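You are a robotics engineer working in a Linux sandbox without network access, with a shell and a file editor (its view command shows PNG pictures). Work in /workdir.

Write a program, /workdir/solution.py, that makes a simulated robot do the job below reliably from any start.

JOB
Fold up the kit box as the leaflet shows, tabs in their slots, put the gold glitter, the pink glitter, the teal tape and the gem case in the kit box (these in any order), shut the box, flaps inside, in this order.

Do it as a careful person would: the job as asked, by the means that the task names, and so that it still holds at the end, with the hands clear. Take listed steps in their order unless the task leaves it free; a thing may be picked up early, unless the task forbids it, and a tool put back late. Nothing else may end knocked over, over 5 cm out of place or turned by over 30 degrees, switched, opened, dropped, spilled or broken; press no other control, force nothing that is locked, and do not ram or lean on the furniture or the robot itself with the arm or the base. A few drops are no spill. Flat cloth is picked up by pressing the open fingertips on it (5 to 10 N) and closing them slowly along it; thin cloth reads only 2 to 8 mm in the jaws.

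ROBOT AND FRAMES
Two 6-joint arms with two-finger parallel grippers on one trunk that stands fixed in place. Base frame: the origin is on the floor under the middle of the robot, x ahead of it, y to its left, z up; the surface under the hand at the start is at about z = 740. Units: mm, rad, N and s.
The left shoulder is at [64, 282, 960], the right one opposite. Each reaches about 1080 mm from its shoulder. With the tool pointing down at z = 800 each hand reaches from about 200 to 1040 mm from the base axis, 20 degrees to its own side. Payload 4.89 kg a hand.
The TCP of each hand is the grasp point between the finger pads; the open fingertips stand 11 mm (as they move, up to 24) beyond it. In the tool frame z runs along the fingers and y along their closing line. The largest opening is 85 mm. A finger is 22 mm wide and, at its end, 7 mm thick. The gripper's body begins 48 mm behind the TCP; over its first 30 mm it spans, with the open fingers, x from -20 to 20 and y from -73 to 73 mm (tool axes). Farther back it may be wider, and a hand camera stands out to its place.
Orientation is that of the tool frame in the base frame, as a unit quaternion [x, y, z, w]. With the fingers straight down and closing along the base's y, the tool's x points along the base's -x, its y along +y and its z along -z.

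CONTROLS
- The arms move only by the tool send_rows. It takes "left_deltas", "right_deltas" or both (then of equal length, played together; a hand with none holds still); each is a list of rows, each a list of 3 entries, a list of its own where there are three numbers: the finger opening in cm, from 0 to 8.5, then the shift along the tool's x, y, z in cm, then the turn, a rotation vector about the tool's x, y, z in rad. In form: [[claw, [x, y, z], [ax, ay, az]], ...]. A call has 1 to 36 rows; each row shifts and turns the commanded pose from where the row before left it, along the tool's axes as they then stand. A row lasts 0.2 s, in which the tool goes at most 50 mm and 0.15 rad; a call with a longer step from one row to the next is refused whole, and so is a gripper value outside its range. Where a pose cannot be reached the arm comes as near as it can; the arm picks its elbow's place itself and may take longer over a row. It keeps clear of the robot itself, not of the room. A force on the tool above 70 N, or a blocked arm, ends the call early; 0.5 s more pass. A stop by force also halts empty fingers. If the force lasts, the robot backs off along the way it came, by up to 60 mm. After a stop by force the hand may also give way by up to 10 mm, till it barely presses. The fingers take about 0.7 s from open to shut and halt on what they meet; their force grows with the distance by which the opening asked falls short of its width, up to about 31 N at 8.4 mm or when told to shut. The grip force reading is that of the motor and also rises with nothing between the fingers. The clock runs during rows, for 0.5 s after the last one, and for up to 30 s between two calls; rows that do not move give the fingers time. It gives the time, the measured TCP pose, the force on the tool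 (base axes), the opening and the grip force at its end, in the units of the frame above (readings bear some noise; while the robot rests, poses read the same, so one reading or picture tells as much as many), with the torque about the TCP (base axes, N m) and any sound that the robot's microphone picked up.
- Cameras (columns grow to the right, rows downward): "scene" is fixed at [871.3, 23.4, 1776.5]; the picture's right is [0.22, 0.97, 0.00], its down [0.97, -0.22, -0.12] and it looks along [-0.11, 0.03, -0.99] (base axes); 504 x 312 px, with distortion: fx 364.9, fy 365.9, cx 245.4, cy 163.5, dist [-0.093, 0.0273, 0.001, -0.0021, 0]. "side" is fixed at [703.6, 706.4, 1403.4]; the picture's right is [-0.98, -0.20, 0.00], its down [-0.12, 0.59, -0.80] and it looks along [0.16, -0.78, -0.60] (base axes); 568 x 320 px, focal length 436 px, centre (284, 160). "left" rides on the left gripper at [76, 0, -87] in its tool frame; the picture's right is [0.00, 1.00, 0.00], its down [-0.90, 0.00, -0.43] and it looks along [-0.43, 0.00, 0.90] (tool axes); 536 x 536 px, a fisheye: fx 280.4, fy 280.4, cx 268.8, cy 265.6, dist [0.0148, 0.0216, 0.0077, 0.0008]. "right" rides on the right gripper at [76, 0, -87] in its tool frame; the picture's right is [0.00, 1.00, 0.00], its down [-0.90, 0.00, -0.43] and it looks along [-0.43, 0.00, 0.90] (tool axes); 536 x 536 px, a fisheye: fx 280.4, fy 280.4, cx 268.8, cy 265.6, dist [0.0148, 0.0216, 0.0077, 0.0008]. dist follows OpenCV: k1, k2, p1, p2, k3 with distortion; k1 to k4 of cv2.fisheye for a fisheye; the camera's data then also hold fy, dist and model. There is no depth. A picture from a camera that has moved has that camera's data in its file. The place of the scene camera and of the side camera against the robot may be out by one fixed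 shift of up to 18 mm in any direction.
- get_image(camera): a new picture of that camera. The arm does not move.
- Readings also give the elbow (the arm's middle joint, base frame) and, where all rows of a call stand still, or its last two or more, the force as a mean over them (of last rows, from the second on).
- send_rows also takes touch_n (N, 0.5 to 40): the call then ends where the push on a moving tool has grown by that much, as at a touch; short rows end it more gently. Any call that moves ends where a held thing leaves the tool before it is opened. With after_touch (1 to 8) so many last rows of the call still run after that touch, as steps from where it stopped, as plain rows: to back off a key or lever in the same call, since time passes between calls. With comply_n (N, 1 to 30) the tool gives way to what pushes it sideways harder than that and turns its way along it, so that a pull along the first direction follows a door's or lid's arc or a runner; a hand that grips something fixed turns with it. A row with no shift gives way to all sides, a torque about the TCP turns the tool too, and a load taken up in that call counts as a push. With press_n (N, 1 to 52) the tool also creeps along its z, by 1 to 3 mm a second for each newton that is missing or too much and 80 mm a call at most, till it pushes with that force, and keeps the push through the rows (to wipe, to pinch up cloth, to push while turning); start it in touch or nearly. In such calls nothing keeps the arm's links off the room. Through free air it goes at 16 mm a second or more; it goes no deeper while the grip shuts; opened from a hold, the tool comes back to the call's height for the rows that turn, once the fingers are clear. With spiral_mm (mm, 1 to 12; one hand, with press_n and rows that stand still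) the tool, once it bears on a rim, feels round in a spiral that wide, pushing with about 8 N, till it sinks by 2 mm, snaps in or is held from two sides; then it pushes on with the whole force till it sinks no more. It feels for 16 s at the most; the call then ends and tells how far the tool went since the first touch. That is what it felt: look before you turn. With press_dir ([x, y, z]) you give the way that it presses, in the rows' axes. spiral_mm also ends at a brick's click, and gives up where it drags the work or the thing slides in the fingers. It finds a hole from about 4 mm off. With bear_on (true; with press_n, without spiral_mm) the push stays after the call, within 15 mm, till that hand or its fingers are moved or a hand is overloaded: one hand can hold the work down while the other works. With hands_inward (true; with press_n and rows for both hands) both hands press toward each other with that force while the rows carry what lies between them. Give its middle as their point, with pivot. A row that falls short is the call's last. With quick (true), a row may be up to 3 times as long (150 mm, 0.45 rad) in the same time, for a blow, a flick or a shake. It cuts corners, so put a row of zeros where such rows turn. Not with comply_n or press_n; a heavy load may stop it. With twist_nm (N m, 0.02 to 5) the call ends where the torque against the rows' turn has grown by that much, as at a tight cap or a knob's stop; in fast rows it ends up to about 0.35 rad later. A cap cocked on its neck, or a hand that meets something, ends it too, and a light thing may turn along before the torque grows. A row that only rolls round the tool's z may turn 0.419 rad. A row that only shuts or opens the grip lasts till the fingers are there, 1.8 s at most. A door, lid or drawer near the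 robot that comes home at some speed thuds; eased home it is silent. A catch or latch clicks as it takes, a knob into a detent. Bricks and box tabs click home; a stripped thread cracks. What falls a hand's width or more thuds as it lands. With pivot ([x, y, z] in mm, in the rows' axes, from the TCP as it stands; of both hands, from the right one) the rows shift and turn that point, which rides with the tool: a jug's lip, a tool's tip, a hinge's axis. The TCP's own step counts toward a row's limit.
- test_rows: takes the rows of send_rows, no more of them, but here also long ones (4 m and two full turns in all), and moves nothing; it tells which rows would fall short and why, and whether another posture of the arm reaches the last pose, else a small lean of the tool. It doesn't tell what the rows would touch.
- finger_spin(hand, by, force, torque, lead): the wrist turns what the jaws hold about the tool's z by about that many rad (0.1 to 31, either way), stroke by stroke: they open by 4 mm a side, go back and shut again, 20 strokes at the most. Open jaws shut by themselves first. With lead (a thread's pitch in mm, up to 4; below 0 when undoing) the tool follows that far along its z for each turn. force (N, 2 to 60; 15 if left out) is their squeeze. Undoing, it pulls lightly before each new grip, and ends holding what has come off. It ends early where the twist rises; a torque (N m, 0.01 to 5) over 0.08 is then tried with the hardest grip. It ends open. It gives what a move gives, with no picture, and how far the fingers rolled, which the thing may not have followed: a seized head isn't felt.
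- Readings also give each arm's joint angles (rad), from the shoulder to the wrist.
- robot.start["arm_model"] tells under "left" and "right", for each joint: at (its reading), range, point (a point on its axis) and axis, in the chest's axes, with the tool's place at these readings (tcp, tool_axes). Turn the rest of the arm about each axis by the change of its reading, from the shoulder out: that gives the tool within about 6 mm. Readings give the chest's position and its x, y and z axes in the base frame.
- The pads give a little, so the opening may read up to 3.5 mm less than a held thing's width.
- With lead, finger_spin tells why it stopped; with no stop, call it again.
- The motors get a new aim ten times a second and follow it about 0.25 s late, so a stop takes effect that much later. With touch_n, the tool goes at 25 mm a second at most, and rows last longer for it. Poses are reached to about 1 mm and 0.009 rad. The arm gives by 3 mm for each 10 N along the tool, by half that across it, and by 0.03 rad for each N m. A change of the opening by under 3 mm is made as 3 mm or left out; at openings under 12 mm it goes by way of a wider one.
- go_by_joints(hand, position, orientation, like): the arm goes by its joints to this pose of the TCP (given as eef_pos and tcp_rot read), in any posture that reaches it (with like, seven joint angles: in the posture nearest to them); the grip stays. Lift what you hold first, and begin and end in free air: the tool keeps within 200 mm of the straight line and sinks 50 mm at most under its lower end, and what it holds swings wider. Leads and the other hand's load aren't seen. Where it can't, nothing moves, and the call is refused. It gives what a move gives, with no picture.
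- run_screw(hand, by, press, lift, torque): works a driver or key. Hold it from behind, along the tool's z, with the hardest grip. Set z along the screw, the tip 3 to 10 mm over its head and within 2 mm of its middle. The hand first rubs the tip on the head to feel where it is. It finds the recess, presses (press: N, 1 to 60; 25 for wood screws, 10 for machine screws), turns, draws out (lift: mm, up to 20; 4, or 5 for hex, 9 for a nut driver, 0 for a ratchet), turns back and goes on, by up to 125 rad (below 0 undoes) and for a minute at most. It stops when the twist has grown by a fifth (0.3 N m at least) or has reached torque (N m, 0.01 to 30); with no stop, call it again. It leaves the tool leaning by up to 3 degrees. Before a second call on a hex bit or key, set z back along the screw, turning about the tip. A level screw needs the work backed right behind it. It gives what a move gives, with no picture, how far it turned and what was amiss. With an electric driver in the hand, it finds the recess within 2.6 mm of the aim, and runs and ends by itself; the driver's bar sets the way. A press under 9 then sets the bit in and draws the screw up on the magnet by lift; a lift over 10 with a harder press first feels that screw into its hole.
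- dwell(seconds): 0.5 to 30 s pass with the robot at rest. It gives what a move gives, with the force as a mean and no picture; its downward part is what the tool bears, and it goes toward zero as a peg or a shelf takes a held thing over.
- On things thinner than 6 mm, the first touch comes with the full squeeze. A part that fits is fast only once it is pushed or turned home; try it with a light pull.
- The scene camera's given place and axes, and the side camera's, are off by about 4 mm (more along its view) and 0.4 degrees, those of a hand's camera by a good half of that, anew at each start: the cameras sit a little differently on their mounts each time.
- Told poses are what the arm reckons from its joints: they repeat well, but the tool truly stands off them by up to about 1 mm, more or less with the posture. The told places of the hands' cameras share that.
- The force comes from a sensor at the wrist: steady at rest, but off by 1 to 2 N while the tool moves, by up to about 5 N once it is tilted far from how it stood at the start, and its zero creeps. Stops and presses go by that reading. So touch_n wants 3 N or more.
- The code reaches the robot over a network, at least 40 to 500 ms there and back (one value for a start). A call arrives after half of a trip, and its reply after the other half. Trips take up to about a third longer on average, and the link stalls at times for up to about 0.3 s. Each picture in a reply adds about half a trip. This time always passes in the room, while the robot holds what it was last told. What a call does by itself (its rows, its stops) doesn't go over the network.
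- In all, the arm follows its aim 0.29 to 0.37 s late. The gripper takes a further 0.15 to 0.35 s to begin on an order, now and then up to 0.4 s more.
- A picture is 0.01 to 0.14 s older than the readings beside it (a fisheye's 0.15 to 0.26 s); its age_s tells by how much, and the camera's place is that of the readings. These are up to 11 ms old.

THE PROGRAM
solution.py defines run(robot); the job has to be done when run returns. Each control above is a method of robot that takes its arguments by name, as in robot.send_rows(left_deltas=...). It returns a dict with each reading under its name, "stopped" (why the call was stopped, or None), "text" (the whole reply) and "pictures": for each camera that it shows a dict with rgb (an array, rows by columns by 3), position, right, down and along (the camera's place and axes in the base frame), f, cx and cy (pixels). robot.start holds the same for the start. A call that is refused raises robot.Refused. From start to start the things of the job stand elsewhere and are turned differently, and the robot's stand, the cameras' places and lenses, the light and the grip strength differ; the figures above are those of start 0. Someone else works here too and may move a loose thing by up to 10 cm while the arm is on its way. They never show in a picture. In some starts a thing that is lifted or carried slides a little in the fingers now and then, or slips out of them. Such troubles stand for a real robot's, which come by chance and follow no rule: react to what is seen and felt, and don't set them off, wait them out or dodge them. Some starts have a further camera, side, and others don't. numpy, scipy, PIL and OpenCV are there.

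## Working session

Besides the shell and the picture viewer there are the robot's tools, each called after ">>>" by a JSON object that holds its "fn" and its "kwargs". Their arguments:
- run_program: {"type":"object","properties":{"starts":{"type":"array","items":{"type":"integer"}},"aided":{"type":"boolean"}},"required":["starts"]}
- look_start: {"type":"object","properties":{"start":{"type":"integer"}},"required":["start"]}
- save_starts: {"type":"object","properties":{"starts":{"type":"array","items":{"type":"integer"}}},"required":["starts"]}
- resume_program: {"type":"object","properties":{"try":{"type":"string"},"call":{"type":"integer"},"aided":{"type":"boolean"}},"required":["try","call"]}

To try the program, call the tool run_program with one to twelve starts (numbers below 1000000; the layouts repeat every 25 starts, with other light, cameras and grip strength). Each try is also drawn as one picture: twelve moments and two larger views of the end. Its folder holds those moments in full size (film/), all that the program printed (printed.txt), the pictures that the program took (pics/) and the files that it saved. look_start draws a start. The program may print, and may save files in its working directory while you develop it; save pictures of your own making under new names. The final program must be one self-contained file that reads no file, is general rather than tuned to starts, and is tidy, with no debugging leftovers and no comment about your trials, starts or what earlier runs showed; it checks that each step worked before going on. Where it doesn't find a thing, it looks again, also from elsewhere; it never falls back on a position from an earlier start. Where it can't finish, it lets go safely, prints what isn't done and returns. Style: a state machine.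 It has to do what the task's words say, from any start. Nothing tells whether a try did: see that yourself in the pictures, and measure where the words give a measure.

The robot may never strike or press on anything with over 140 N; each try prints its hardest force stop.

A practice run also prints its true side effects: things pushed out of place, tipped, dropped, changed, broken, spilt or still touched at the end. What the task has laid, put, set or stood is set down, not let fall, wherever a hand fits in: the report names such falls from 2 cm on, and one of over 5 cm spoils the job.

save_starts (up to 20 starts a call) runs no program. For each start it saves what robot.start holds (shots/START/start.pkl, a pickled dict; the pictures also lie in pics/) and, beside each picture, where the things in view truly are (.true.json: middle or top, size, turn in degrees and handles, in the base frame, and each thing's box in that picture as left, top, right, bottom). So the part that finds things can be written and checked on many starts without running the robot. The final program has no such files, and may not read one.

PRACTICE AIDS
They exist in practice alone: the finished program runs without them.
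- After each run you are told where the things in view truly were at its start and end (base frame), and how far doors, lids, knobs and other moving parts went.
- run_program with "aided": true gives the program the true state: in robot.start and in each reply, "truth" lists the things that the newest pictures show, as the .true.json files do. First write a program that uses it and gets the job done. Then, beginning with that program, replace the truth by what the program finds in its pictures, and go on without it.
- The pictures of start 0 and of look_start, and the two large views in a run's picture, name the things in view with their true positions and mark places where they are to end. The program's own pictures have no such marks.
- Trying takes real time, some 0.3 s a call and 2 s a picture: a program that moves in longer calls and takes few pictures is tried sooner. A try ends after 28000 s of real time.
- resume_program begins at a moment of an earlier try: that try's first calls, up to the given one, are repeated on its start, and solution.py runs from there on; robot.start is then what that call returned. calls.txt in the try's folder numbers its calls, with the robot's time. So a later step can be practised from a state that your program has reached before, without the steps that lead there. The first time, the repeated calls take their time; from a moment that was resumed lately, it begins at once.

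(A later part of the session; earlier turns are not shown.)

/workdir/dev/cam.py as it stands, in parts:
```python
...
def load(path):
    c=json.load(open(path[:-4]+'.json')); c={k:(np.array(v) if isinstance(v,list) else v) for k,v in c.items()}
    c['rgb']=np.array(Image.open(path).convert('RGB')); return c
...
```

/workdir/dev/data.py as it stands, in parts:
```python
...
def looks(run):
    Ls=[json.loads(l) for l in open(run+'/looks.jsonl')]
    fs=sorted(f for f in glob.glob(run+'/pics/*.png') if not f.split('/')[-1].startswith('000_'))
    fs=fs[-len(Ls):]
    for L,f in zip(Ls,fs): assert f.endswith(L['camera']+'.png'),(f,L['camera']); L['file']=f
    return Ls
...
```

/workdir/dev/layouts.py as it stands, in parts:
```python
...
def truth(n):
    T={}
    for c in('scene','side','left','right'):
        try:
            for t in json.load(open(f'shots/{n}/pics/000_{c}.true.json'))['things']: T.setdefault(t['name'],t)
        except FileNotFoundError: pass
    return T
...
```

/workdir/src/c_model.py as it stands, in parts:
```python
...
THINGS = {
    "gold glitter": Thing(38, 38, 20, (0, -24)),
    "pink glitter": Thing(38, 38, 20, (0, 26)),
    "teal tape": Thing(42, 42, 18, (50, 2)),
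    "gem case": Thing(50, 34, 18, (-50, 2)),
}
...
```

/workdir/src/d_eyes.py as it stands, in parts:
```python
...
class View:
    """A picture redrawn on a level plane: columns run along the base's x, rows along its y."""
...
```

```bash
cd /workdir/src; cat e_job.py
```

```text
# ----------------------------------------------------------------------------------------- the job

class Job:
    """The states of the job. Each does one step and returns the name of the next state."""

    def __init__(self, robot):
        self.robot = robot
        self.arms = Arms(robot)
        self.eyes = Eyes()
        self.box = self.front = self.rear = self.work_x = self.roomy_x = self.board = None
        self.folds = dict.fromkeys(PANELS, 0.0)
        self.packed = []

    # -- looking

    def park_pose(self, hand):
        return BASE.tool([self.work_x - 90, 340 * HANDS[hand], 200])

    def look(self):
        """Takes both hands over the box and finds it and its folds again."""
        arms = self.arms
        flat_lid = self.folds["back wall"] < 15
        middle = self.box.to_base([0, 45 if flat_lid else 20, 0])
        height = 165 if flat_lid else 215
        poses = {}
        for hand, side in HANDS.items():
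            views = (BASE.tool([middle[0] - 10 - back, middle[1] + side * (110 + back / 2), height])
                     for back in range(0, 400, 10))
            poses[hand] = [next(view for view in views if arms.reaches(hand, view))]
        arms.move(poses, rest=2)
        arms.settle(*HANDS)
        self.pictures = [arms.picture(hand) for hand in HANDS]
        self.box, self.folds = self.eyes.find_box(self.pictures, self.box, self.folds)

    def tip(self, hand):
        return self.box.from_base(self.arms.tip(hand))

    def push(self, hand):
        return self.arms.force(hand) @ self.box.axes

    # -- holding and moving the box

    def pin(self, hand, x, y, force, lean, other):
        """One hand presses the card on the table while the other goes to the pose `other`."""
        camera = EY if hand == self.rear else -EY
        contact = 3 + FINGER * sin(lean)
        worker = self.front if hand == self.rear else self.rear
        self.arms.move({hand: [self.box.tool([x, y, 70], camera, lean)], worker: [other]})
        self.arms.lower({hand: [self.box.tool([x, y, contact + 3], camera, lean)]})
        self.arms.press(force, hand)

    def pinch_pose(self, box, height=25, width=0):
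        return box.tool([0, -63, height])._replace(width=width)

    def pinch_front_wall(self, other):
        arms = self.arms
        arms.move({self.front: [self.pinch_pose(self.box, 70, 34)], self.rear: [other]})
        arms.lower({self.front: [self.pinch_pose(self.box, 25, 34)]})
        arms.grip(0, self.front)
        if not 6 < arms.opening(self.front) < 13:
            raise Trouble("the front wall is not between the fingers")

    def carry(self, goal):
        """Slides the box by its pinched front wall."""
        path = [self.pinch_pose(step, 25.5) for step in self.box.steps_to(goal)]
        self.arms.move({self.front: path + [self.pinch_pose(goal)]}, speed=70, carrying=True)
        self.box = goal

    def release_front_wall(self):
        """Lets go, and presses the tabs home again: every pinch eases them a little."""
        arms, front = self.arms, self.front
        x, y, _ = self.tip(front)
        arms.grip(34, front)
        arms.rise(64, front)
        arms.move({front: [self.box.tool([x, y + 3, 63])]}, rest=3)
        arms.lower({front: [self.box.tool([x, y + 3, 58])]})
        arms.press(45, front)
        arms.wait(2)
        arms.rise(80, front)

    def work_place(self, x=None):
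        """Where both hands reach all of the box: lengthwise across the robot's front."""
        side = self.box.side
        return Frame(x or self.work_x, -105 * side, 90 * side, side)

    # -- folding

    def edge_pose(self, hinge, outward, camera, radius, height):
        """The flat side of the shut fingers stands `radius` outside the crease."""
        return self.box.tool(np.array([*hinge, height]) + outward * (radius + FINGER + 1), camera)

    def lift_edge(self, hand, hinge, outward, length, camera, top):
        """Breaks a crease by pushing on the panel's edge and taking it up by friction.
        The box's frame is moved to where the edge was felt."""
        arms = self.arms

        def at(radius, height):
            return self.edge_pose(hinge, outward, camera, radius, height)

        arms.move({hand: [at(length + 9, 70)]})
        arms.lower({hand: [at(length + 9, 6)]})
        arms.settle(hand)
        free = self.push(hand)
        on_table = arms.move({hand: [at(length + 9, -4)]}, speed=8, rest=0, touch_n=3)
        level = self.tip(hand)[2] - 0.6 if on_table else 0.2
        radius = length - 4
        arms.move({hand: [at(length + 9, level), at(radius, level)]}, speed=25)
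        for _ in range(6):
            load = (self.push(hand) - free) @ outward
            if load > 15.5:
                break
            radius -= min(5, (17 - load) / 1.7)
            arms.move({hand: [at(radius, level)]}, speed=25)
        else:
            raise Trouble("the panel's edge was not felt")
        felt = (self.tip(hand)[:2] - hinge) @ outward[:2] - FINGER - 1
        arc = [at(radius - length * (1 - cos(angle)) - 2.5 * min(1, angle / 25),
                  level + 0.6 + (length - (length - radius) / 4) * sin(angle))
               for angle in np.linspace(0, top, 7)[1:]]
        arms.move({hand: arc}, speed=25)
        lifted = (self.push(hand) - free) @ outward > 4
        arms.move({hand: [at(length + 9, length * sin(top)), at(length + 9, level + 2)]}, speed=100)
        if not lifted:
            raise Trouble("the panel slid off the fingers")
        self.box = self.box.moved(*(outward[:2] * (felt - length)))

    def fold_panel(self, hand, name, along, length, camera, bend, seconds):
        """Lifts a panel and bends it past upright, so that it springs back to where it belongs."""
        arms, outward = self.arms, PANELS[name].outward
        hinge = np.array(PANELS[name].hinge) + np.abs(outward[1::-1]) * along
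        if self.folds[name] < 12:
            self.lift_edge(hand, hinge, outward, length, camera, 32)
        else:
            arms.move({hand: [self.edge_pose(hinge, outward, camera, length + 9, 70)]})
            arms.lower({hand: [self.edge_pose(hinge, outward, camera, length + 9, 3)]})

        def at(angle):
            if angle < 90:
                overlap = np.interp(angle, [11, 45, 90], [length * sin(11) - 1, 10, 10.5])
                radius = length * cos(angle) - np.interp(angle, [30, 60], [4, 0])
                height = length * sin(angle) - overlap
            else:
                radius = (length - 12) * cos(angle)
                height = 1.5 + (length - 12) * sin(angle) - 1.5 * cos(angle)
            return self.edge_pose(hinge, outward, camera, radius + 1.5 * sin(angle) - 1, height)

        arms.move({hand: [at(a) for a in np.linspace(11, bend, int(bend / 9) + 1)]}, speed=45)
        arms.wait(seconds)
        arms.move({hand: [at(a) for a in np.linspace(bend, 70, 6)[1:]]}, speed=100, rest=0)
        arms.move({hand: [arms.shifted(hand, self.box.axes @ (15 * outward + 60 * EZ))]})

    def ear_pose(self, end, row, angle, lean, gap=0.0, height=18):
        """The shut fingers stand against the outside of an ear; row is -1 in front, 1 at the back."""
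        along = np.array([-end * sin(angle), row * cos(angle), 0])
        normal = np.array([end * cos(angle), row * sin(angle), 0])
        corner = np.clip(3 * normal, -1, 1) * [FINGER, 8, 0]
        tip = [end * 86.5, row * 63.2, height] + 42 * along + (1.5 + gap) * normal + corner
        return self.box.tool(tip, lean=lean, toward=row * EY)

    def fold_ear(self, hand, end, row, bend, lean):
        arms = self.arms
        arms.move({hand: [self.ear_pose(end, row, 0, lean, 26, 75)]})
        arms.lower({hand: [self.ear_pose(end, row, 0, lean, 26)]})
        arms.move({hand: [self.ear_pose(end, row, a, lean) for a in np.linspace(0, bend, 16)]},
                  speed=50)
        arms.wait(8)
        arms.move({hand: [self.ear_pose(end, row, a, lean) for a in np.linspace(bend, 65, 6)[1:]]},
                  speed=100, rest=0)
        arms.rise(80, hand)

    def unfolded(self, kind, least):
        return [end for end in (NEAR, FAR) if self.folds[paired(kind, end)] < least]

    # -- the states

    def survey(self):
        """Finds the flat blank and the things, and chooses where to work."""
        arms = self.arms
        arms.move({hand: [BASE.tool([560, 330 * side, 260], width=85)]
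                   for hand, side in HANDS.items()}, rest=2)
        pictures = [arms.picture(camera) for camera in ("scene", *HANDS)]
        box = self.eyes.search_blank(pictures)
        spots = [self.eyes.find_thing(pictures, name) for name in THINGS]
        if box is None or any(spot is None for spot in spots):
            raise Trouble("the blank and the four things are not all in sight")
        side = 1 if sin(box.heading) > 0 else -1
        self.box = Frame(box.x, box.y, box.heading, side)
        self.front, self.rear = ("right", "left") if side == 1 else ("left", "right")
        places = np.array([spot.place for spot in spots])
        self.board = (places.mean(0), np.linalg.svd(places - places.mean(0))[2][0])
        self.work_x = min(745, places[:, 0].min() - 205)
        self.roomy_x = min(820, places[:, 0].min() - 178)
        self.look()
        return "lay_blank"

    def lay_blank(self):
        """Both hands take the blank lightly between its ends and slide it to the work place.
        For the near side that place is farther off, so that there is table under the fingers."""
        arms = self.arms
        goal = self.work_place(self.roomy_x if NEAR in self.unfolded("side", 70) else self.work_x)
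        ends = {self.front: (-170.5 - 7, -1), self.rear: (282 + 7, 1)}
        lean = 20 if abs(cos(self.box.heading)) > cos(45) else 0
        farther = self.front if cos(self.box.heading) < 0 else self.rear
        level = {}

        def at(box, hand, gap, height):
            """Where the blank points at the robot, the hands lean for reach and for room."""
            y, outward = ends[hand]
            toward, corner = (-outward * EY, 7) if hand == farther else (EX, FINGER)
            return box.tool([0, y + outward * gap, height + corner * sin(lean)], -EX, lean, toward)

        arms.move({hand: [at(self.box, hand, 10, 70)] for hand in ends})
        arms.lower({hand: [at(self.box, hand, 10, 6)] for hand in ends})
        arms.settle(*ends)
        for hand in ends:
            on_table = arms.move({hand: [at(self.box, hand, 10, -3)]}, speed=8, rest=0, touch_n=3)
            above = arms.measured(hand).position - at(self.box, hand, 10, 0).position
            level[hand] = above[2] if on_table else 0.3
        arms.move({hand: [at(self.box, hand, 10, level[hand]), at(self.box, hand, -2, level[hand])]
                   for hand in ends}, speed=25)
        arms.move({hand: [at(step, hand, -2, level[hand]) for step in self.box.steps_to(goal)]
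                   for hand in ends}, speed=60)
        arms.move({hand: [at(goal, hand, 8, level[hand] + 1), at(goal, hand, 8, 70)] for hand in ends},
                  speed=100)
        self.box = goal
        self.look()
        return "fold_sides"

    def fold_sides(self):
        for end in self.unfolded("side", 70)[:1]:
            name = paired("side", end)
            self.pin(self.rear, -18 * end, 15, 40, 30, self.box.tool([100 * end, -60, 110]))
            self.fold_panel(self.front, name, -5, 50, -EX, 152, 14)
            self.arms.rise(100, self.rear)
            self.folds[name] = 83
            self.look()
        return "lay_blank" if self.unfolded("side", 70) else "fold_front_ears"

    def fold_front_ears(self):
        ends = self.unfolded("front ear", 70)
        self.pin(self.rear, 0, 45, 25, 30, self.ear_pose(ends[0], -1, 0, 0, 26, 90))
        for end in ends:
            self.fold_ear(self.front, end, -1, 150, 0)
            self.folds[paired("front ear", end)] = 86
        self.arms.rise(100, self.rear)
        self.look()
        return "fold_front_ears" if self.unfolded("front ear", 70) else "fold_front_wall"

    def fold_front_wall(self):
        """Raises the front wall against the ears, rolls the inner wall over them and presses
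        its tabs into the slots."""
        arms, front, rear = self.arms, self.front, self.rear
        self.pin(rear, 0, 45, 25, 30, self.box.tool([0, -190, 90], -EY))
        if self.folds["front wall"] < 15:
            self.lift_edge(front, (0, -120), -EY, 50.5, -EY, 50)
            self.box = self.box.moved(dy=-1)
            sweep = [(-66.5 - radius * cos(angle), min(72, radius * sin(angle) - 12))
                     for angle, radius in zip(range(10, 90, 10), (99, 96, 94, 93, 92, 92, 92, 92))]
            arms.move({front: [self.box.tool([0, y - FINGER, z], -EY)
                               for y, z in sweep + [(-52.5, 72)]]}, speed=45)
            arms.move({front: [self.box.tool([0, -155, 72], -EY)]}, speed=100, rest=0)

        def astride(y, height, width):
            """y: the inner face of the finger that leads into the box."""
            return self.box.tool([52, y - width / 2, height], width=width)

        arms.move({front: [astride(-150, 72, 44)]})
        arms.move({front: [astride(-70, 76, 44)]}, speed=60, rest=0)
        arms.move({front: [astride(*step) for step in ((-50, 74, 44), (-38, 66, 44), (-32, 55, 44))]},
                  speed=40)
        for step in (-34, 42, 38), (-38, 30, 32), (-44, 20, 25), (-50, 14, 19), (-57, 13, 12):
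            arms.move({front: [astride(*step)]}, speed=25, rest=2)
        arms.grip(0, front)
        if not 6 < arms.opening(front) < 13:
            raise Trouble("the doubled front wall is not between the fingers")

        def over_ridge(y, height):
            return self.box.tool([-62 + FINGER * cos(40), y, height + FINGER * sin(40)], -EX, 40)

        arms.rise(80, rear)
        ridge = self.tip(front)[1] + 4
        arms.move({rear: [over_ridge(30, 85), over_ridge(ridge, 72)]})
        arms.lower({rear: [over_ridge(ridge, 62)]})
        arms.clicks = 0
        for _ in range(4):
            arms.press(42, rear)
            arms.move({front: [arms.shifted(front, self.box.axes @ [0, -3, 0])]}, speed=15)
            arms.grip(13, front)
            arms.wait(0.5)
            if arms.clicks >= 2:
                break
            arms.press(12, rear)
            arms.grip(0, front)
        arms.rise(85, rear)
        arms.move({rear: [self.box.tool([0, 150, 120])]})
        if arms.clicks < 2:
            raise Trouble("the tabs did not click into their slots")
        self.release_front_wall()
        for name in ("front wall", "wall top", "inner wall", *(
                paired(kind, end) for kind in ("side", "front ear") for end in (NEAR, FAR))):
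            self.folds[name] = 90
        self.look()
        return "fold_back_ears"

    def fold_back_ears(self):
        self.pinch_front_wall(self.box.tool([60, 170, 110]))
        self.carry(self.work_place())
        for end in self.unfolded("back ear", 78)[::-1]:
            self.fold_ear(self.rear, end, 1, 155, 15)
            self.folds[paired("back ear", end)] = 90
        self.release_front_wall()
        self.look()
        return "fold_back_ears" if self.unfolded("back ear", 78) else "fold_wings"

    def fold_wings(self):
        """The wings are set a little past upright, so that they find their own way into the box."""
        for end in self.unfolded("wing", 80)[-1:]:
            name = paired("wing", end)
            if end == NEAR:
                self.pinch_front_wall(self.box.tool([0, 235, 130]))
                self.carry(self.work_place(self.roomy_x))
                self.release_front_wall()
            self.pin(self.front, 0, 160, 40, 20, self.box.tool([130 * end, 235, 110]))
            self.fold_panel(self.rear, name, 198, 43.5, -EX, 160, 10)
            self.arms.rise(110, self.front)
            self.folds[name] = 94
            self.look()
        return "fold_wings" if self.unfolded("wing", 80) else "fold_flap"

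    def fold_flap(self):
        """The flap is creased only lightly: its spring is what keeps the lid shut."""
        self.pin(self.front, 0, 160, 40, 20, self.box.tool([0, 303, 100], EY))
        self.fold_panel(self.rear, "flap", 0, 42.4, EY, 115, 0.5)
        self.arms.rise(110, self.front)
        self.folds["flap"] = 60
        self.look()
        return "fold_flap" if self.folds["flap"] < 40 else "raise_back_wall"

    def raise_back_wall(self):
        """Raises the back wall against its ears, then turns the open lid out of the arms' way."""
        arms, rear = self.arms, self.rear

        def by_wing(angle, width=0, above=0):
            tip = [-81, 66.5 + 125 * cos(angle) - (17 + above) * sin(angle),
                   1.5 + 125 * sin(angle) + (17 + above) * cos(angle)]
            return self.box.tool(tip, EY, 20 - angle)._replace(width=width)

        def behind_lid(angle):
            return self.box.tool([0, 77.5 + 174.5 * cos(angle), max(3, 174 * sin(angle) - 22)], EY)

        self.pinch_front_wall(self.box.tool([-40, 220, 150], EY))
        self.carry(self.work_place())
        if self.folds["back wall"] < 12:
            arms.move({rear: [by_wing(0, 30, 45)]})
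            arms.lower({rear: [by_wing(0, 30)]})
            arms.grip(0, rear)
            if arms.opening(rear) < 1:
                raise Trouble("the wing is not between the fingers")
            arms.move({rear: [by_wing(a) for a in (10, 20, 30, 40, 30, 20)]}, speed=60)
            arms.grip(30, rear)
        arms.rise(140, rear)
        arms.move({rear: [self.box.tool([0, 280, 140], EY), self.box.tool([0, 280, 50], EY)]})
        arms.lower({rear: [self.box.tool([0, 280, 12], EY)]})
        arms.move({rear: [behind_lid(a) for a in np.linspace(12, 95, 10)]}, speed=60)
        arms.wait(5)
        arms.move({rear: [behind_lid(a) for a in np.linspace(85, 35, 6)]
                   + [self.box.tool([0, 270, 130], EY)]}, speed=100, rest=0)
        arms.move({rear: [self.park_pose(rear)]})
        self.folds["back wall"] = 50
        self.carry(Frame(self.work_x, 0, 180, self.box.side))
        self.release_front_wall()
        self.arms.rise(215, self.front)
        self.look()
        return "pack" if self.folds["back wall"] > 30 else "raise_back_wall"

    def choose_grasp(self, thing, spot):
        """The hand, the least lean and the side to lean to with which the thing can be reached."""
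        middle, along = self.board
        across = np.array([-along[1], along[0]])
        on_board = abs((spot.place - middle) @ across) < 30 and abs((spot.place - middle) @ along) < 170
        support = BOARD if on_board else 0.0
        closing, span, depth = along, thing.length, thing.width
        if thing.length != thing.width:
            closing = np.array([cos(spot.heading), sin(spot.heading)])
            if abs(closing @ along) < cos(45):
                closing, span, depth = np.array([-closing[1], closing[0]]), depth, span
        back = np.array([closing[1], -closing[0], 0]) * (-1 if closing[1] > 0 else 1)
        for lean in range(10, 56, 2):
            height = 2 + FINGER * sin(lean)
            beyond = (14 - height) * sin(lean) / cos(lean)
            pose = BASE.tool(np.array([*spot.place, support + height]) - beyond * back, back, lean,
                             width=span)
            hand = min(HANDS, key=lambda h: self.arms.stretch(h, pose))
            if self.arms.stretch(hand, pose) < self.arms.MAX_STRETCH - 8:
                return Grasp(hand, pose, lean, depth / 2, (depth / 2 - beyond, -height))
        raise Trouble("a thing lies out of reach")

    def place_pose(self, thing, grasp, above):
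        """The hand stands more upright in the box than at the grasp, so the thing comes down on its
        far edge and then tips flat."""
        if thing.place[0] == 0:
            back = EY
        else:
            back = EX * np.sign(self.box.axes[1, 0]) * HANDS[grasp.hand]
        lean = max(0, grasp.lean - 28)
        tilt, (ahead, up) = grasp.lean - lean, grasp.edge
        ahead, up = ahead * cos(tilt) + up * sin(tilt), up * cos(tilt) - ahead * sin(tilt)
        tip = np.array([*thing.place, 3 - up + above]) - (grasp.radius - ahead) * back
        return self.box.tool(tip, back, lean, width=grasp.pose.width)

    def pack(self):
        """Puts the next thing in the box."""
        arms = self.arms
        name = next(name for name in THINGS if name not in self.packed)
        thing = THINGS[name]
        spot = self.eyes.find_thing([arms.picture("scene")] + self.pictures, name)

        def backed(grasp, distance, width):
            pose = grasp.pose
            return Pose(pose.position - pose.rotation.apply(EZ) * distance / cos(grasp.lean),
                        pose.rotation, width)

        grasp = self.choose_grasp(thing, spot)
        hand = grasp.hand
        other = next(h for h in HANDS if h != hand)
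        arms.move({hand: [backed(grasp, 130, 70), backed(grasp, 70, 70)],
                   other: [self.park_pose(other)]}, rest=2)
        spot = self.eyes.find_thing([arms.picture(hand)], name)
        grasp = self.choose_grasp(thing, spot)._replace(hand=hand)
        span = grasp.pose.width
        arms.move({hand: [backed(grasp, 35, span + 18)]})
        arms.settle(hand)
        arms.lower({hand: [backed(grasp, 0, span + 18)]})
        arms.grip(span - 9, hand)
        if abs(arms.opening(hand) - span) > 5:
            raise Trouble(f"the {name} is not between the fingers")

        def placing(above):
            return self.place_pose(thing, grasp, above)._replace(width=span - 9)

        arms.move({hand: [backed(grasp, 60, span - 9), placing(66)]}, speed=120, carrying=True)
        arms.move({hand: [placing(-4)]}, touch_n=4, carrying=True, rest=0)
        arms.grip(span + 8, hand)
        arms.rise(215, hand)
        self.packed.append(name)
        self.look()
        return "pack" if len(self.packed) < len(THINGS) else "shut_lid"

    def shut_lid(self):
        """The rear hand brings the lid down, the front hand pushes the flap in behind the wall."""
        arms, front, rear = self.arms, self.front, self.rear
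        self.pinch_front_wall(self.park_pose(rear))
        self.carry(self.work_place())
        self.release_front_wall()
        box, wide = self.box, 80

        def corner_at(y, z, lean=15):
            """The leading corners of the front hand's fingers are at (y, z)."""
            return box.tool([0, y - FINGER * cos(lean), z - FINGER * sin(lean)], -EY, lean, width=40)

        def finger_at(y, z):
            """The rear hand's leading fingertip is at (y, z)."""
            reach = wide / 2 + 7
            return box.tool([0, y + reach * cos(42), z - reach * sin(42)], -EX, 42, EY, wide)

        def on_back(angle):
            return finger_at(66.5 + 155 * cos(angle) + 1.5 * sin(angle),
                             1.5 + 155 * sin(angle) - 1.5 * cos(angle))

        def on_lid(angle, radius):
            return finger_at(66.5 - radius * sin(angle) + 1.5 * cos(angle),
                             51.5 + radius * cos(angle) + 1.5 * sin(angle))

        def clamp(angle):
            """One finger is on the lid, the other behind the back wall."""
            lean = np.degrees(np.arccos((1.8 * cos(angle) - 10.5 * sin(angle) - 1.5) / wide)) - angle
            return box.tool([0, 68.3 - wide / 2 * cos(lean), 41 + wide / 2 * sin(lean)],
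                            -EX, lean, EY, wide)

        arms.move({front: [corner_at(-70, 100, 45), corner_at(-47.4, 74, 45)],
                   rear: [finger_at(250, 150), on_back(30)]})
        arms.settle(front, rear)
        arms.press(12, front)
        arms.move({rear: [on_back(a) for a in (45, 60, 75, 88)]
                   + [on_lid(10, 100), on_lid(25, 95), on_lid(40, 90), clamp(54)]}, speed=55)
        arms.move({front: [arms.shifted(front, 9 * EZ)]})
        arms.move({front: [arms.shifted(front, box.axes @ [0, -60, 5])]})
        arms.settle(front)
        arms.move({rear: [clamp(62)]}, speed=30)
        arms.move({front: [corner_at(-105, 105), corner_at(-78, 112)]})
        arms.move({front: [corner_at(y, z) for y, z in ((-68, 96), (-62, 88), (-56, 83), (-48, 80))]},
                  speed=30)
        arms.move({rear: [clamp(66), clamp(70), clamp(76)],
                   front: [corner_at(-48, 73), corner_at(-48, 67), corner_at(-52, 62)]}, speed=20)
        arms.move({front: [corner_at(-90, 70)]}, speed=50)
        arms.move({rear: [clamp(82), clamp(91)]}, speed=20)
        arms.wait(15)
        arms.move({rear: [arms.shifted(rear, box.axes @ [0, 10, 70])]}, speed=80)
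        self.folds.update({"back wall": 88, "lid": 92, "flap": 88})
        self.look()
        return "done"


Grasp = namedtuple("Grasp", "hand pose lean radius edge")


def run(robot):
    job = Job(robot)
    state = "survey"
    while state != "done":
        state = getattr(job, state)()
```

```bash
cd /workdir/src; cat z_debug.py mk.py; cat ../dev/last.sh; cat ../dev/data.py; cat ../dev/t_col.py; cat ../dev/t_blank.py; cat ../dev/t_box.py
```

```text
# ---- debug layer
import sys, json, traceback
TRUTH={}; JOB=[None]; CALL=[0]; FRESH={}
SH={'front wall':'FW','wall top':'WT','inner wall':'IW','back wall':'BW','lid':'LID','flap':'FL','side':'S','front ear':'FE','back ear':'BE','wing':'W'}
def short(n):
    return n[0]+SH[n.split(' ',1)[1]] if n.startswith(('near','far')) else SH.get(n,n)
def log(*a):
    with open('log.txt','a') as f: f.write(' '.join(str(x) for x in a)+'\n')
def true_box(side):
    b=TRUTH['kit box']; yaw=b['yaw']
    for n in('kit box front wall','kit box wall top','kit box inner wall','kit box back wall','kit box lid'):
        if n in TRUTH and FRESH[n]==FRESH['kit box'] and abs(b.get('tilt',0))<2:
            a=TRUTH[n]['axis']; y2=np.degrees(np.arctan2(a[1],a[0])); yaw+=((y2-yaw+90)%180-90)/2; break
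    return Frame(b['centre'][0],b['centre'][1],yaw+90,side)
def true_folds(b):
    o={}
    for n,t in TRUTH.items():
        if 'now' in t and n.startswith('kit box'):
            k=n[8:].replace('lid flap','flap').replace('lid wing','wing')
            k=k.replace('left','near' if b.side==1 else 'far').replace('right','far' if b.side==1 else 'near')
            o[k]=t['now']
    return o
class Spy:
    def __init__(s,r): s.r=r; s.start=r.start; s.Refused=r.Refused; s.take(r.start); s.last=r.start; s.seen={}
    def take(s,r):
        for t in r.get('truth',[]): TRUTH[t['name']]=t; FRESH[t['name']]=CALL[0]
    def get_image(s,**k):
        CALL[0]+=1; r=s.r.get_image(**k); s.take(r); j=JOB[0]
        with open('looks.jsonl','a') as f:
            f.write(json.dumps(dict(call=CALL[0],camera=k['camera'],where=s.where(),truth=TRUTH,fresh=FRESH,side=j.box.side if j.box else 0,folds={a:float(b) for a,b in j.folds.items()},prior=[float(v) for v in(j.box.x,j.box.y,j.box.heading)] if j.box else None,packed=list(j.packed)))+'\n')
        return r
    def where(s):
        fs=[f for f in traceback.extract_stack() if f.name not in('send','move','where','wait','note','send_rows','dwell','get_image','picture','run','_run','<listcomp>','<module>','traced')]
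        fs=[f for f in fs if f.filename==fs[-1].filename]
        return '/'.join(f.name for f in fs[-2:])+f':{fs[-1].lineno}'
    def send_rows(s,**k): return s.note(s.r.send_rows(**k),k)
    def dwell(s,**k): return s.note(s.r.dwell(**k),k)
    def note(s,r,k):
        CALL[0]+=1; s.take(r); j=JOB[0]; b=j.box or BASE; o=[]
        for h in HANDS:
            p=np.array(r[h+'_eef_pos']); w=r[h+'_width']; q=b.from_base(p+Rotation.from_quat(r[h+'_tcp_rot']).apply(EZ)*tip_length(w)); f=np.array(r[h+'_contact_force'])@b.axes
            if h+'_deltas' in k or np.linalg.norm(f)>5 or 'seconds' in k:
                o.append(f"{'F' if h==j.front else 'L' if h==j.rear else h[0]}({q[0]:.0f},{q[1]:.0f},{q[2]:.1f})"+(f"f({f[0]:.0f},{f[1]:.0f},{f[2]:.0f})" if np.linalg.norm(f)>2 else '')+(f"w{w:.1f}" if w>.5 else ''))
        if 'kit box' in TRUTH and j.box:
            t=true_box(b.side); c=b.from_base(t.origin); o.append(f"|{c[0]:.0f},{c[1]:.0f},{wrap(t.heading-b.heading):.0f}"+(f" t{TRUTH['kit box']['tilt']}" if TRUTH['kit box'].get('tilt') else ''))
            now={short(n):v for n,v in true_folds(b).items()}
            for n in THINGS:
                if n in TRUTH:
                    if np.linalg.norm(np.array(TRUTH[n]['centre'])-s.seen.get(n,0))>2.5:
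                        if n in s.seen: o.append(n[:4]+str(np.round(t.from_base(TRUTH[n]['centre'])).astype(int).tolist()).replace(' ','')+f"t{TRUTH[n].get('tilt',0)}")
                        s.seen[n]=np.array(TRUTH[n]['centre'])
            for n,v in now.items():
                if abs(v-s.seen.get(n,0))>2.5: o.append(f"{n}={v:.0f}"); s.seen[n]=v
        if r['stopped']: o.append('TOUCH' if 'as much as' in r['stopped'] else 'STOP '+r['stopped'][:70])
        o+=[l for l in r['text'].split('\n') if not l.startswith(('left','right','chest','time','stopped','stops so'))]
        log(f"{CALL[0]} {s.where()}",*o); s.last=r
        return r
def snapshot(job,state):
    d={k:getattr(job,k) for k in('front','rear','work_x','roomy_x','folds','packed')}
    d.update(state=state,call=CALL[0],box=job.box and [job.box.x,job.box.y,job.box.heading,job.box.side],board=job.board and [list(v) for v in job.board],truth=TRUTH)
    with open('states.jsonl','a') as f: f.write(json.dumps(d,default=float)+'\n')
    log(f"== {state} after call {CALL[0]} t={job.arms.reading['time']:.0f}")
_init=Job.__init__
def init(s,robot):
    JOB[0]=s; _init(s,robot)
    if RESUME:
        d=RESUME; CALL[0]=d['call']
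        for k in('front','rear','work_x','roomy_x','folds','packed'): setattr(s,k,d[k])
        for k,v in d['truth'].items(): TRUTH.setdefault(k,v); FRESH.setdefault(k,-1)
        s.box=Frame(*d['box']); s.board=tuple(np.array(v) for v in d['board'])
        for h in HANDS: s.arms.aim[h]=s.arms.aim[h]._replace(width=0)
        s.survey=lambda:(s.look(),d['state'])[1]
Job.__init__=init
def traced(name):
    f=getattr(Job,name)
    def traced(s):
        snapshot(s,name)
        if name==STOP_AT: raise SystemExit
        try: return f(s)
        except Trouble as e: log('!! TROUBLE',name,e); raise
    setattr(Job,name,traced)
for _n in dir(Job):
    if _n in('survey','lay_blank','raise_back_wall','pack','shut_lid','tuck_flap','inspect','recover','roll_inner_wall','turn_box') or (_n.startswith('fold_') and _n not in('fold_ear','fold_panel')): traced(_n)
_run=run
def run(robot):
    try: _run(Spy(robot))
    except SystemExit: log('stopped as asked')
    except Exception: log(traceback.format_exc()[-900:])
    log('== end',JOB[0].arms.reading['time'])
#!/usr/bin/env python3
# mk.py truth|eyes|final [run state [nth]] [stop=state]
import sys,json,subprocess,glob
a=[x for x in sys.argv[1:] if not x.startswith('stop=')]; stop=[x[5:] for x in sys.argv if x.startswith('stop=')]
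R=lambda f:open('/workdir/src/'+f).read()
s=R('a_base.py')+R('b_arms.py')+R('c_model.py')+R('d_truth.py' if a[0]=='truth' else 'd_eyes.py')+R('e_job.py')
if a[0]!='final':
    res=None
    if len(a)>1:
        d=glob.glob(f'/workdir/runs/{a[1]}_*')[0]
        res=[x for x in map(json.loads,open(d+'/states.jsonl')) if x['state']==a[2]][int(a[3]) if len(a)>3 else 0]
        print('resume',d.split('/')[-1],'call',res['call']-2)
        res['call']-=2
    s+=f"\nRESUME={res!r}\nSTOP_AT={(stop or [None])[0]!r}\n"+R('z_debug.py')
    if a[0]=='eyes': s+=R('z_eyes.py')
open('/workdir/solution.py','w').write(s); compile(s,'s','exec'); subprocess.call('date')
#!/bin/bash
# last.sh [grep -v pattern] [run prefix]
cd /workdir; date; d=$(ls -d runs/${2}* | tail -1); echo $d; cat $d/log.txt | sed 's/^\([0-9]*\) [a-z_<>]*\//\1 /' | grep -Ev "${1:-^$}" | cut -c1-170
import sys,json,glob,time; sys.path.insert(0,'/workdir/dev')
from cam import load
DEBUG={}
for f in('a_base','b_arms','c_model','d_eyes'): exec(open(f'/workdir/src/{f}.py').read())
def tbox(L):
    T,FR=L['truth'],L['fresh']; b=T['kit box']; yaw=b['yaw']
    for n in('kit box front wall','kit box wall top','kit box inner wall','kit box back wall','kit box lid'):
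        if n in T and FR[n]==FR['kit box'] and abs(b.get('tilt',0))<2:
            a=T[n]['axis']; y2=np.degrees(np.arctan2(a[1],a[0])); yaw+=((y2-yaw+90)%180-90)/2; break
    return Frame(b['centre'][0],b['centre'][1],yaw+90,L['side'] or 1)
def tfolds(L):
    o=dict(L['folds'])
    for n,t in L['truth'].items():
        if 'now' in t and n.startswith('kit box'):
            k=n[8:].replace('lid flap','flap').replace('lid wing','wing')
            k=k.replace('left','near' if L['side']==1 else 'far').replace('right','far' if L['side']==1 else 'near'); o[k]=t['now']
    return o
def looks(run):
    Ls=[json.loads(l) for l in open(run+'/looks.jsonl')]
    fs=sorted(f for f in glob.glob(run+'/pics/*.png') if not f.split('/')[-1].startswith('000_'))
    fs=fs[-len(Ls):]
    for L,f in zip(Ls,fs): assert f.endswith(L['camera']+'.png'),(f,L['camera']); L['file']=f
    return Ls
def pairs(run):
    Ls=looks(run); return [(a,b) for a,b in zip(Ls,Ls[1:]) if '/look:' in a['where'] and '/look:' in b['where'] and a['camera']=='left' and b['call']==a['call']+1]
def overlay(v,pose,folds):
    d=v.draw(pose,Shape(folds)); im=np.clip(v.rgb,0,255).astype(np.uint8); c=np.repeat(((v.merit+1)*110).astype(np.uint8)[...,None],3,2)
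    e=(d>0)&(cv2.erode(d,np.ones((3,3)))==0); c[e]=(255,0,0); return im,c
exec(open('/workdir/dev/data.py').read())
from layouts import truth
def wb(p):
    rgb=p['rgb'].reshape(-1,3).astype(float)+8; l=rgb.max(1); k=(l>np.percentile(l,50))&(l<1.45*rgb.min(1))&(l<255); m=np.median(rgb[k]/l[k,None],0); return m/m.max()
def sil(v,t,c,yaw,grow):
    if t.length==t.width: o=np.array([(cos(a),sin(a)) for a in range(0,360,20)])*(t.length/2+grow)
    else: o=np.array([(x*(t.length/2+grow),y*(t.width/2+grow)) for x in(1,-1) for y in (1,-1)])@np.array([[cos(yaw),sin(yaw)],[-sin(yaw),cos(yaw)]])
    P=np.array([(*(q+c[:2]),c[2]+s*t.height/2) for q in o for s in(1,-1)]); m=np.zeros(v.seen.shape,np.uint8); cv2.fillConvexPoly(m,cv2.convexHull(np.round(v.pixels(P)).astype(np.int32)),1); return m>0
for n,t in THINGS.items():
    for kind in('in','ring'):
        if kind=='ring' and n!='gold glitter': continue
        R=[]
        for run in sorted(glob.glob('runs/03[457]*')):
            Ls=[L for L in looks(run) if 'pack:' in L['where'] and L['camera']!='scene']
            if len(Ls)<4: continue
            L=Ls[list(THINGS).index(n)]; p=load(L['file']); T=L['truth'][n]; c=np.array(T['centre']); v=View(p,c,60,18,1.5)
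            m=sil(v,t,c,T['yaw'],-4) if kind=='in' else sil(v,t,c,0,14)&~sil(v,t,c,0,6)
            q=np.log(v.rgb[m]/wb(p)); a,b=q[:,0]-q[:,1],q[:,2]-q[:,1]; hue=np.degrees(np.arctan2(b,a)); sat=np.hypot(a,b); k=sat>0.3 if kind=='in' else sat>0
            R.append('%d..%d/%.2f,%.2f'%(*np.percentile(hue[k],[8,92]),*np.percentile(sat[k],[25,75] if kind=='in' else [75,98])))
        print(n,kind,*R)
exec(open('/workdir/dev/data.py').read())
from layouts import truth
o=[]
for n in range(40):
    p=load(f'shots/{n}/pics/000_scene.png'); t=time.time(); b=Eyes.search_box(p,dict.fromkeys(PANELS,0)); T=truth(n)['kit box']
    o.append(f"{n}({DEBUG['mark']:.2f}):"+(f"{b.x-T['centre'][0]:.0f},{b.y-T['centre'][1]:.0f},{wrap(b.heading-T['yaw']-90):.0f}" if b else 'None'))
print(' '.join(o),time.time()-t)
exec(open('/workdir/dev/data.py').read())
from PIL import Image
SH={'front wall':'FW','wall top':'WT','inner wall':'IW','back wall':'BW','lid':'LID','flap':'FL','side':'S','front ear':'FE','back ear':'BE','wing':'W'}
def short(n): return n[0]+SH[n.split(' ',1)[1]] if n.startswith(('near','far')) else SH.get(n,n)
verbose='-v' in sys.argv; shift='-s' in sys.argv; rng=np.random.default_rng(0)
for run in [r for a in sys.argv[1:] if a[0]!='-' for r in sorted(glob.glob(f'runs/{a}*'))]:
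    eyes=Eyes(); E=[];M=[];bad=[];tiles=[]; t0=time.time()
    for a,b in pairs(run):
        T=tbox(b); tf=tfolds(b); prior=Frame(*a['prior'],a['side']); st=a['where'].split('/')[0]
        if shift: an=rng.uniform(0,360); prior=prior.moved(100*cos(an),100*sin(an),rng.uniform(-20,20))
        folds=dict(a['folds'])
        for e in(NEAR,FAR):
            for k in('front ear','back ear'):
                if folds[paired('side',e)]>50 and abs(folds[paired(k,e)])<1: folds[paired(k,e)]=-12
        kinds={'fold_sides':['near side','far side'],'fold_front_ears':['near front ear','far front ear'],'fold_front_wall':['front wall'],'fold_back_ears':['near back ear','far back ear'],'fold_wings':['near wing','far wing'],'fold_flap':['flap'],'raise_back_wall':['back wall','lid'],'shut_lid':['lid']}.get(st,[])
        kinds=[k for k in kinds if folds[k]>5 or k=='lid']
        if st=='raise_back_wall': folds.update({'back wall':40,'lid':6})
        r=eyes.find_box(dict(left=load(a['file']),right=load(b['file'])),prior,folds,kinds)
        D=DEBUG; pe=[(*T.from_base(p.origin)[:2],wrap(p.heading-T.heading)) for p in D['poses']]
        e=np.mean(pe,0); E.append(e); M.append(min(D['marks']))
        df=' '.join(f"{short(n)}{D['folds'][n]:.0f}/{tf[n]:.0f}" for n in PANELS if abs(D['folds'][n]-tf[n])>(4 if verbose else 7))
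        if verbose: print(st[:14].ljust(14),'ok' if r else 'NO',np.round(e,1),np.round(np.subtract(*pe),1),np.round(D['marks'],2),df)
        elif df or not r: bad.append(f"{st[-9:]}:{'' if r else 'NO '}{df}")
        tiles.append(np.vstack([overlay(v,p,D['folds'])[1][70:590:1,130:530] for v,p in zip(D['views'],D['poses'])]))
    if not E: continue
    E=np.array(E); print(run[5:],'mean',np.round(E.mean(0),1),'maxdev',np.round(np.abs(E-E.mean(0)).max(0),1),'max',np.round(np.abs(E).max(0),1),'mark',round(min(M),2),list(map(float,eyes.ahead.values())),f't{(time.time()-t0)/len(E):.1f}',*bad)
    if verbose: Image.fromarray(np.hstack([tiles[i] for i in(1,5,9,-2,-1) if i<len(tiles)])).save('v/a.png')
```

```bash
cd /workdir; cat dev/cam.py dev/layouts.py dev/show.py; python3 dev/t_blank.py; ls runs | tail -15; cat shots/0/pics/000_scene.true.json | head -c 2500
```

```text
import numpy as np, cv2, json
from PIL import Image
def load(path):
    c=json.load(open(path[:-4]+'.json')); c={k:(np.array(v) if isinstance(v,list) else v) for k,v in c.items()}
    c['rgb']=np.array(Image.open(path).convert('RGB')); return c
def project(c,P):
    d=np.asarray(P,float)-c['position']; x,y,z=d@c['right'],d@c['down'],d@c['along']
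    if c.get('model')=='fisheye':
        r=np.hypot(x,y)+1e-9; t=np.arctan2(r,z); k=c['dist']; t2=t*t
        s=t*(1+t2*(k[0]+t2*(k[1]+t2*(k[2]+t2*k[3]))))/r; u,v=x*s,y*s
    else:
        z=np.maximum(z,1e-3); u,v=x/z,y/z
        if 'dist' in c:
            k1,k2,p1,p2,k3=c['dist']; r2=u*u+v*v; g=1+r2*(k1+r2*(k2+r2*k3))
            u,v=u*g+2*p1*u*v+p2*(r2+2*u*u),v*g+p1*(r2+2*v*v)+2*p2*u*v
    return np.stack([c['cx']+c['f']*u,c['cy']+c.get('fy',c['f'])*v],-1)
def rect(c,cen,yaw,xr,yr,z,s):
    a=np.radians(yaw); X,Y=np.meshgrid(np.arange(xr[0],xr[1],1/s),np.arange(yr[0],yr[1],1/s),indexing='ij')
    P=np.stack([cen[0]+X*np.cos(a)-Y*np.sin(a),cen[1]+X*np.sin(a)+Y*np.cos(a),np.full(X.shape,z)],-1)
    uv=project(c,P).astype(np.float32); return cv2.remap(c['rgb'],uv[...,0],uv[...,1],cv2.INTER_CUBIC)
import sys; sys.path.insert(0,'dev')
from cam import *
from PIL import ImageDraw
def truth(n):
    T={}
    for c in('scene','side','left','right'):
        try:
            for t in json.load(open(f'shots/{n}/pics/000_{c}.true.json'))['things']: T.setdefault(t['name'],t)
        except FileNotFoundError: pass
    return T
if __name__=='__main__':
    s=.3; tiles=[]
    for n in range(25):
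        c=load(f'shots/{n}/pics/000_scene.png'); im=rect(c,(0,0),0,(480,1150),(-620,440),740,s).copy()
        P=lambda x,y:(int((y+620)*s),int((x-480)*s))
        for y in(420,-420): cv2.circle(im,P(60,y),int(915*s),(0,0,255),1)
        cv2.line(im,P(600,-620),P(600,440),(255,0,0),1); cv2.line(im,P(480,0),P(1150,0),(255,0,0),1)
        cv2.putText(im,str(n),(3,18),0,.6,(0,255,0),2); tiles.append(im)
        T=truth(n); b=T['kit box']; o=[]
        for k in('gold glitter','teal tape','pink glitter','gem case'):
            x,y,_=T[k]['centre']; o.append(f"({x:.0f},{y:.0f}) {min(np.hypot(x-60,y-420),np.hypot(x-60,y+420)):.0f}")
        print(n,b['centre'][:2],b['yaw'],*o,T['gem case']['yaw'])
    tiles+=[tiles[0]*0]*3
    Image.fromarray(np.vstack([np.hstack(tiles[i:i+4]) for i in range(0,28,4)])).save('v/a.png')
exec(open('/workdir/dev/data.py').read())
from PIL import Image
tiles=[]
for spec in sys.argv[1:]:
    run,i=spec.split(':'); a,b=pairs(glob.glob(f'runs/{run}*')[0])[int(i)]
    T=tbox(b); tf=tfolds(b); col=[]
    for L in(a,b):
        v=CardView(load(L['file']),T.to_base([0,50,0]),330,1)
        col+=[x[70:590,130:530] for x in overlay(v,T,tf)]
    tiles.append(np.hstack(col))
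Image.fromarray(np.vstack(tiles)).save('v/a.png')
0(0.39):-5,4,0 1(0.42):-6,-5,0 2(0.39):2,-2,0 3(0.35):9,-4,0 4(0.39):3,1,-1 5(0.33):-5,-4,-0 6(0.38):-10,3,-0 7(0.47):3,2,0 8(0.42):5,3,-0 9(0.37):1,14,0 10(0.36):-1,-1,1 11(0.35):-8,3,-0 12(0.38):5,-5,0 13(0.47):7,10,-0 14(0.40):-11,-4,0 15(0.38):9,-7,0 16(0.37):6,-13,-1 17(0.38):5,7,0 18(0.41):-0,-4,0 19(0.35):-4,4,-1 20(0.39):5,4,0 21(0.40):-1,-2,-0 22(0.38):6,6,-0 23(0.40):-4,7,1 24(0.44):-8,5,0 25(0.40):3,11,-0 26(0.34):5,-5,0 27(0.34):2,5,-0 28(0.36):3,7,-0 29(0.40):-12,-8,0 30(0.40):-15,6,-0 31(0.34):7,-1,-1 32(0.46):7,8,0 33(0.39):-8,-0,-0 34(0.41):1,12,0 35(0.32):11,1,1 36(0.41):6,-7,0 37(0.32):10,3,-0 38(0.45):-7,-9,-0 39(0.40):0,-0,-0 2.099715232849121
031_start1
032_start1
033_start1
034_start1
035_start0
035_start12
035_start21
035_start7
036_start7
037_start13
037_start15
037_start24
037_start4
037_start7
037_start8
{"time_s": 0.0, "things": [{"name": "kit box", "centre": [772.0, -138.0, 741.0], "size": [173.0, 133.0, 3.0], "yaw": -3.0, "tilt": 0, "foot_top_z": [740.0, 743.0], "box": [156, 149, 212, 218]}, {"name": "gold glitter", "centre": [981.0, 127.0, 758.0], "size": [38.0, 38.0, 20.0], "yaw": -88.0, "tilt": 0, "foot_top_z": [748.0, 768.0], "box": [284, 228, 299, 243]}, {"name": "kit box inside", "top": [772.0, -136.0, 743.0], "size": [146.0, 96.0], "yaw": -3.0}, {"name": "pink glitter", "centre": [986.0, -23.0, 758.0], "size": [38.0, 38.0, 20.0], "yaw": -88.0, "tilt": 0, "foot_top_z": [748.0, 768.0], "box": [232, 242, 246, 257]}, {"name": "teal tape", "centre": [983.0, 52.0, 757.0], "size": [42.0, 42.0, 18.0], "yaw": -88.0, "tilt": 0, "foot_top_z": [748.0, 766.0], "box": [258, 235, 273, 251]}, {"name": "gem case", "centre": [988.0, -103.0, 757.0], "size": [50.0, 34.0, 18.0], "yaw": -88.0, "tilt": 0, "foot_top_z":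 [748.0, 766.0], "box": [201, 248, 221, 266]}, {"name": "kit box left front ear", "centre": [656.0, -225.0, 741.0], "handles": [[665.0, -248.0, 741.0]], "moves": "turns", "axis": [-1.0, 0.05, 0.0], "pivot": [657.0, -195.0, 741.0], "now": -0.0, "shut_open": [90.0, 0.0], "box": [136, 141, 157, 160]}, {"name": "kit box inner wall", "centre": [764.0, -286.0, 741.0], "handles": [[763.0, -302.0, 741.0]], "moves": "turns", "axis": [-1.0, 0.05, 0.0], "pivot": [766.0, -261.0, 741.0], "now": -0.0, "shut_open": [90.0, 0.0], "box": [121, 162, 145, 222]}, {"name": "kit box wall top", "centre": [766.0, -258.0, 741.0], "moves": "turns", "axis": [-1.0, 0.05, 0.0], "pivot": [766.0, -254.0, 741.0], "now": -0.0, "shut_open": [90.0, 0.0], "box": [137, 162, 147, 220]}, {"name": "kit box front wall", "centre": [767.0, -230.0, 741.0], "moves": "turns", "axis": [-1.0, 0.05, 0.0], "pivot": [768.0, -204.0, 741.0], "now": -0.0, "shut_open": [90.0, 0.0], "box": [139, 157, 165, 221]}, {"name": "kit box left side", "centre": [660.0, -132.0, 741.0], "moves": "turns", "axis": [0.05, 1.0, 0.0], "pivot": [685.0, -133.0, 741.0], "now": -0.0, "shut_open": [90.0, 0.0], "box": [155, 133, 201, 157]}, {"name": "kit box right front ear", "centre": [879.0, -236.0, 741.0], "handles": [[873.0, -258.0, 741.0]], "moves": "turns", "axis": [-1.0, 0.05, 0.0], "pivot": [881.0, -207.0, 741.0], "now": -0.0, "shut_open": [90.0, 0.0], "box": [145, 219, 169, 236]}, {"name": "kit box left back ear", "centre": [665.0, -41.0, 741.0], "handles": [[676.0, -20.0, 741.0]], "moves": "turns", "axis": [1.0, -0.05, 0.0]
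```

View /workdir/start0/pics/000_scene.png

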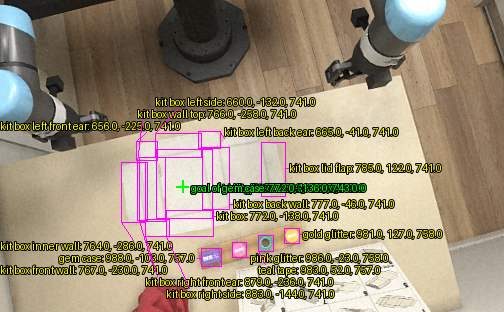

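```bash
cd /workdir; cat > dev/v_items.py <<'EOF'
exec(open('/workdir/dev/data.py').read())
from layouts import truth
from PIL import Image
tiles=[]
for n in range(0,40,2):
    p=load(f'shots/{n}/pics/000_scene.png'); T=truth(n); c=np.mean([T[k]['centre'] for k in THINGS],0)
    v=View(p,c,190,18,1); tiles.append(np.clip(v.rgb[:,120:290]-8,0,255).astype(np.uint8))
Image.fromarray(np.vstack([np.hstack(tiles[:10]),np.hstack(tiles[10:])])).save('v/a.png')
rows=[]
for run in sorted(glob.glob('runs/03[457]*')):
    Ls=[L for L in looks(run) if 'pack:' in L['where'] and L['camera']!='scene']
    if len(Ls)<4: continue
    rows.append(np.vstack([np.clip(View(load(L['file']),np.array(L['truth'][n]['centre']),60,18,1.5).rgb-8,0,255).astype(np.uint8) for L,n in zip(Ls,THINGS)]))
Image.fromarray(np.hstack(rows)).save('v/b.png')
EOF
python3 dev/v_items.py
```

```text
(no output)
```

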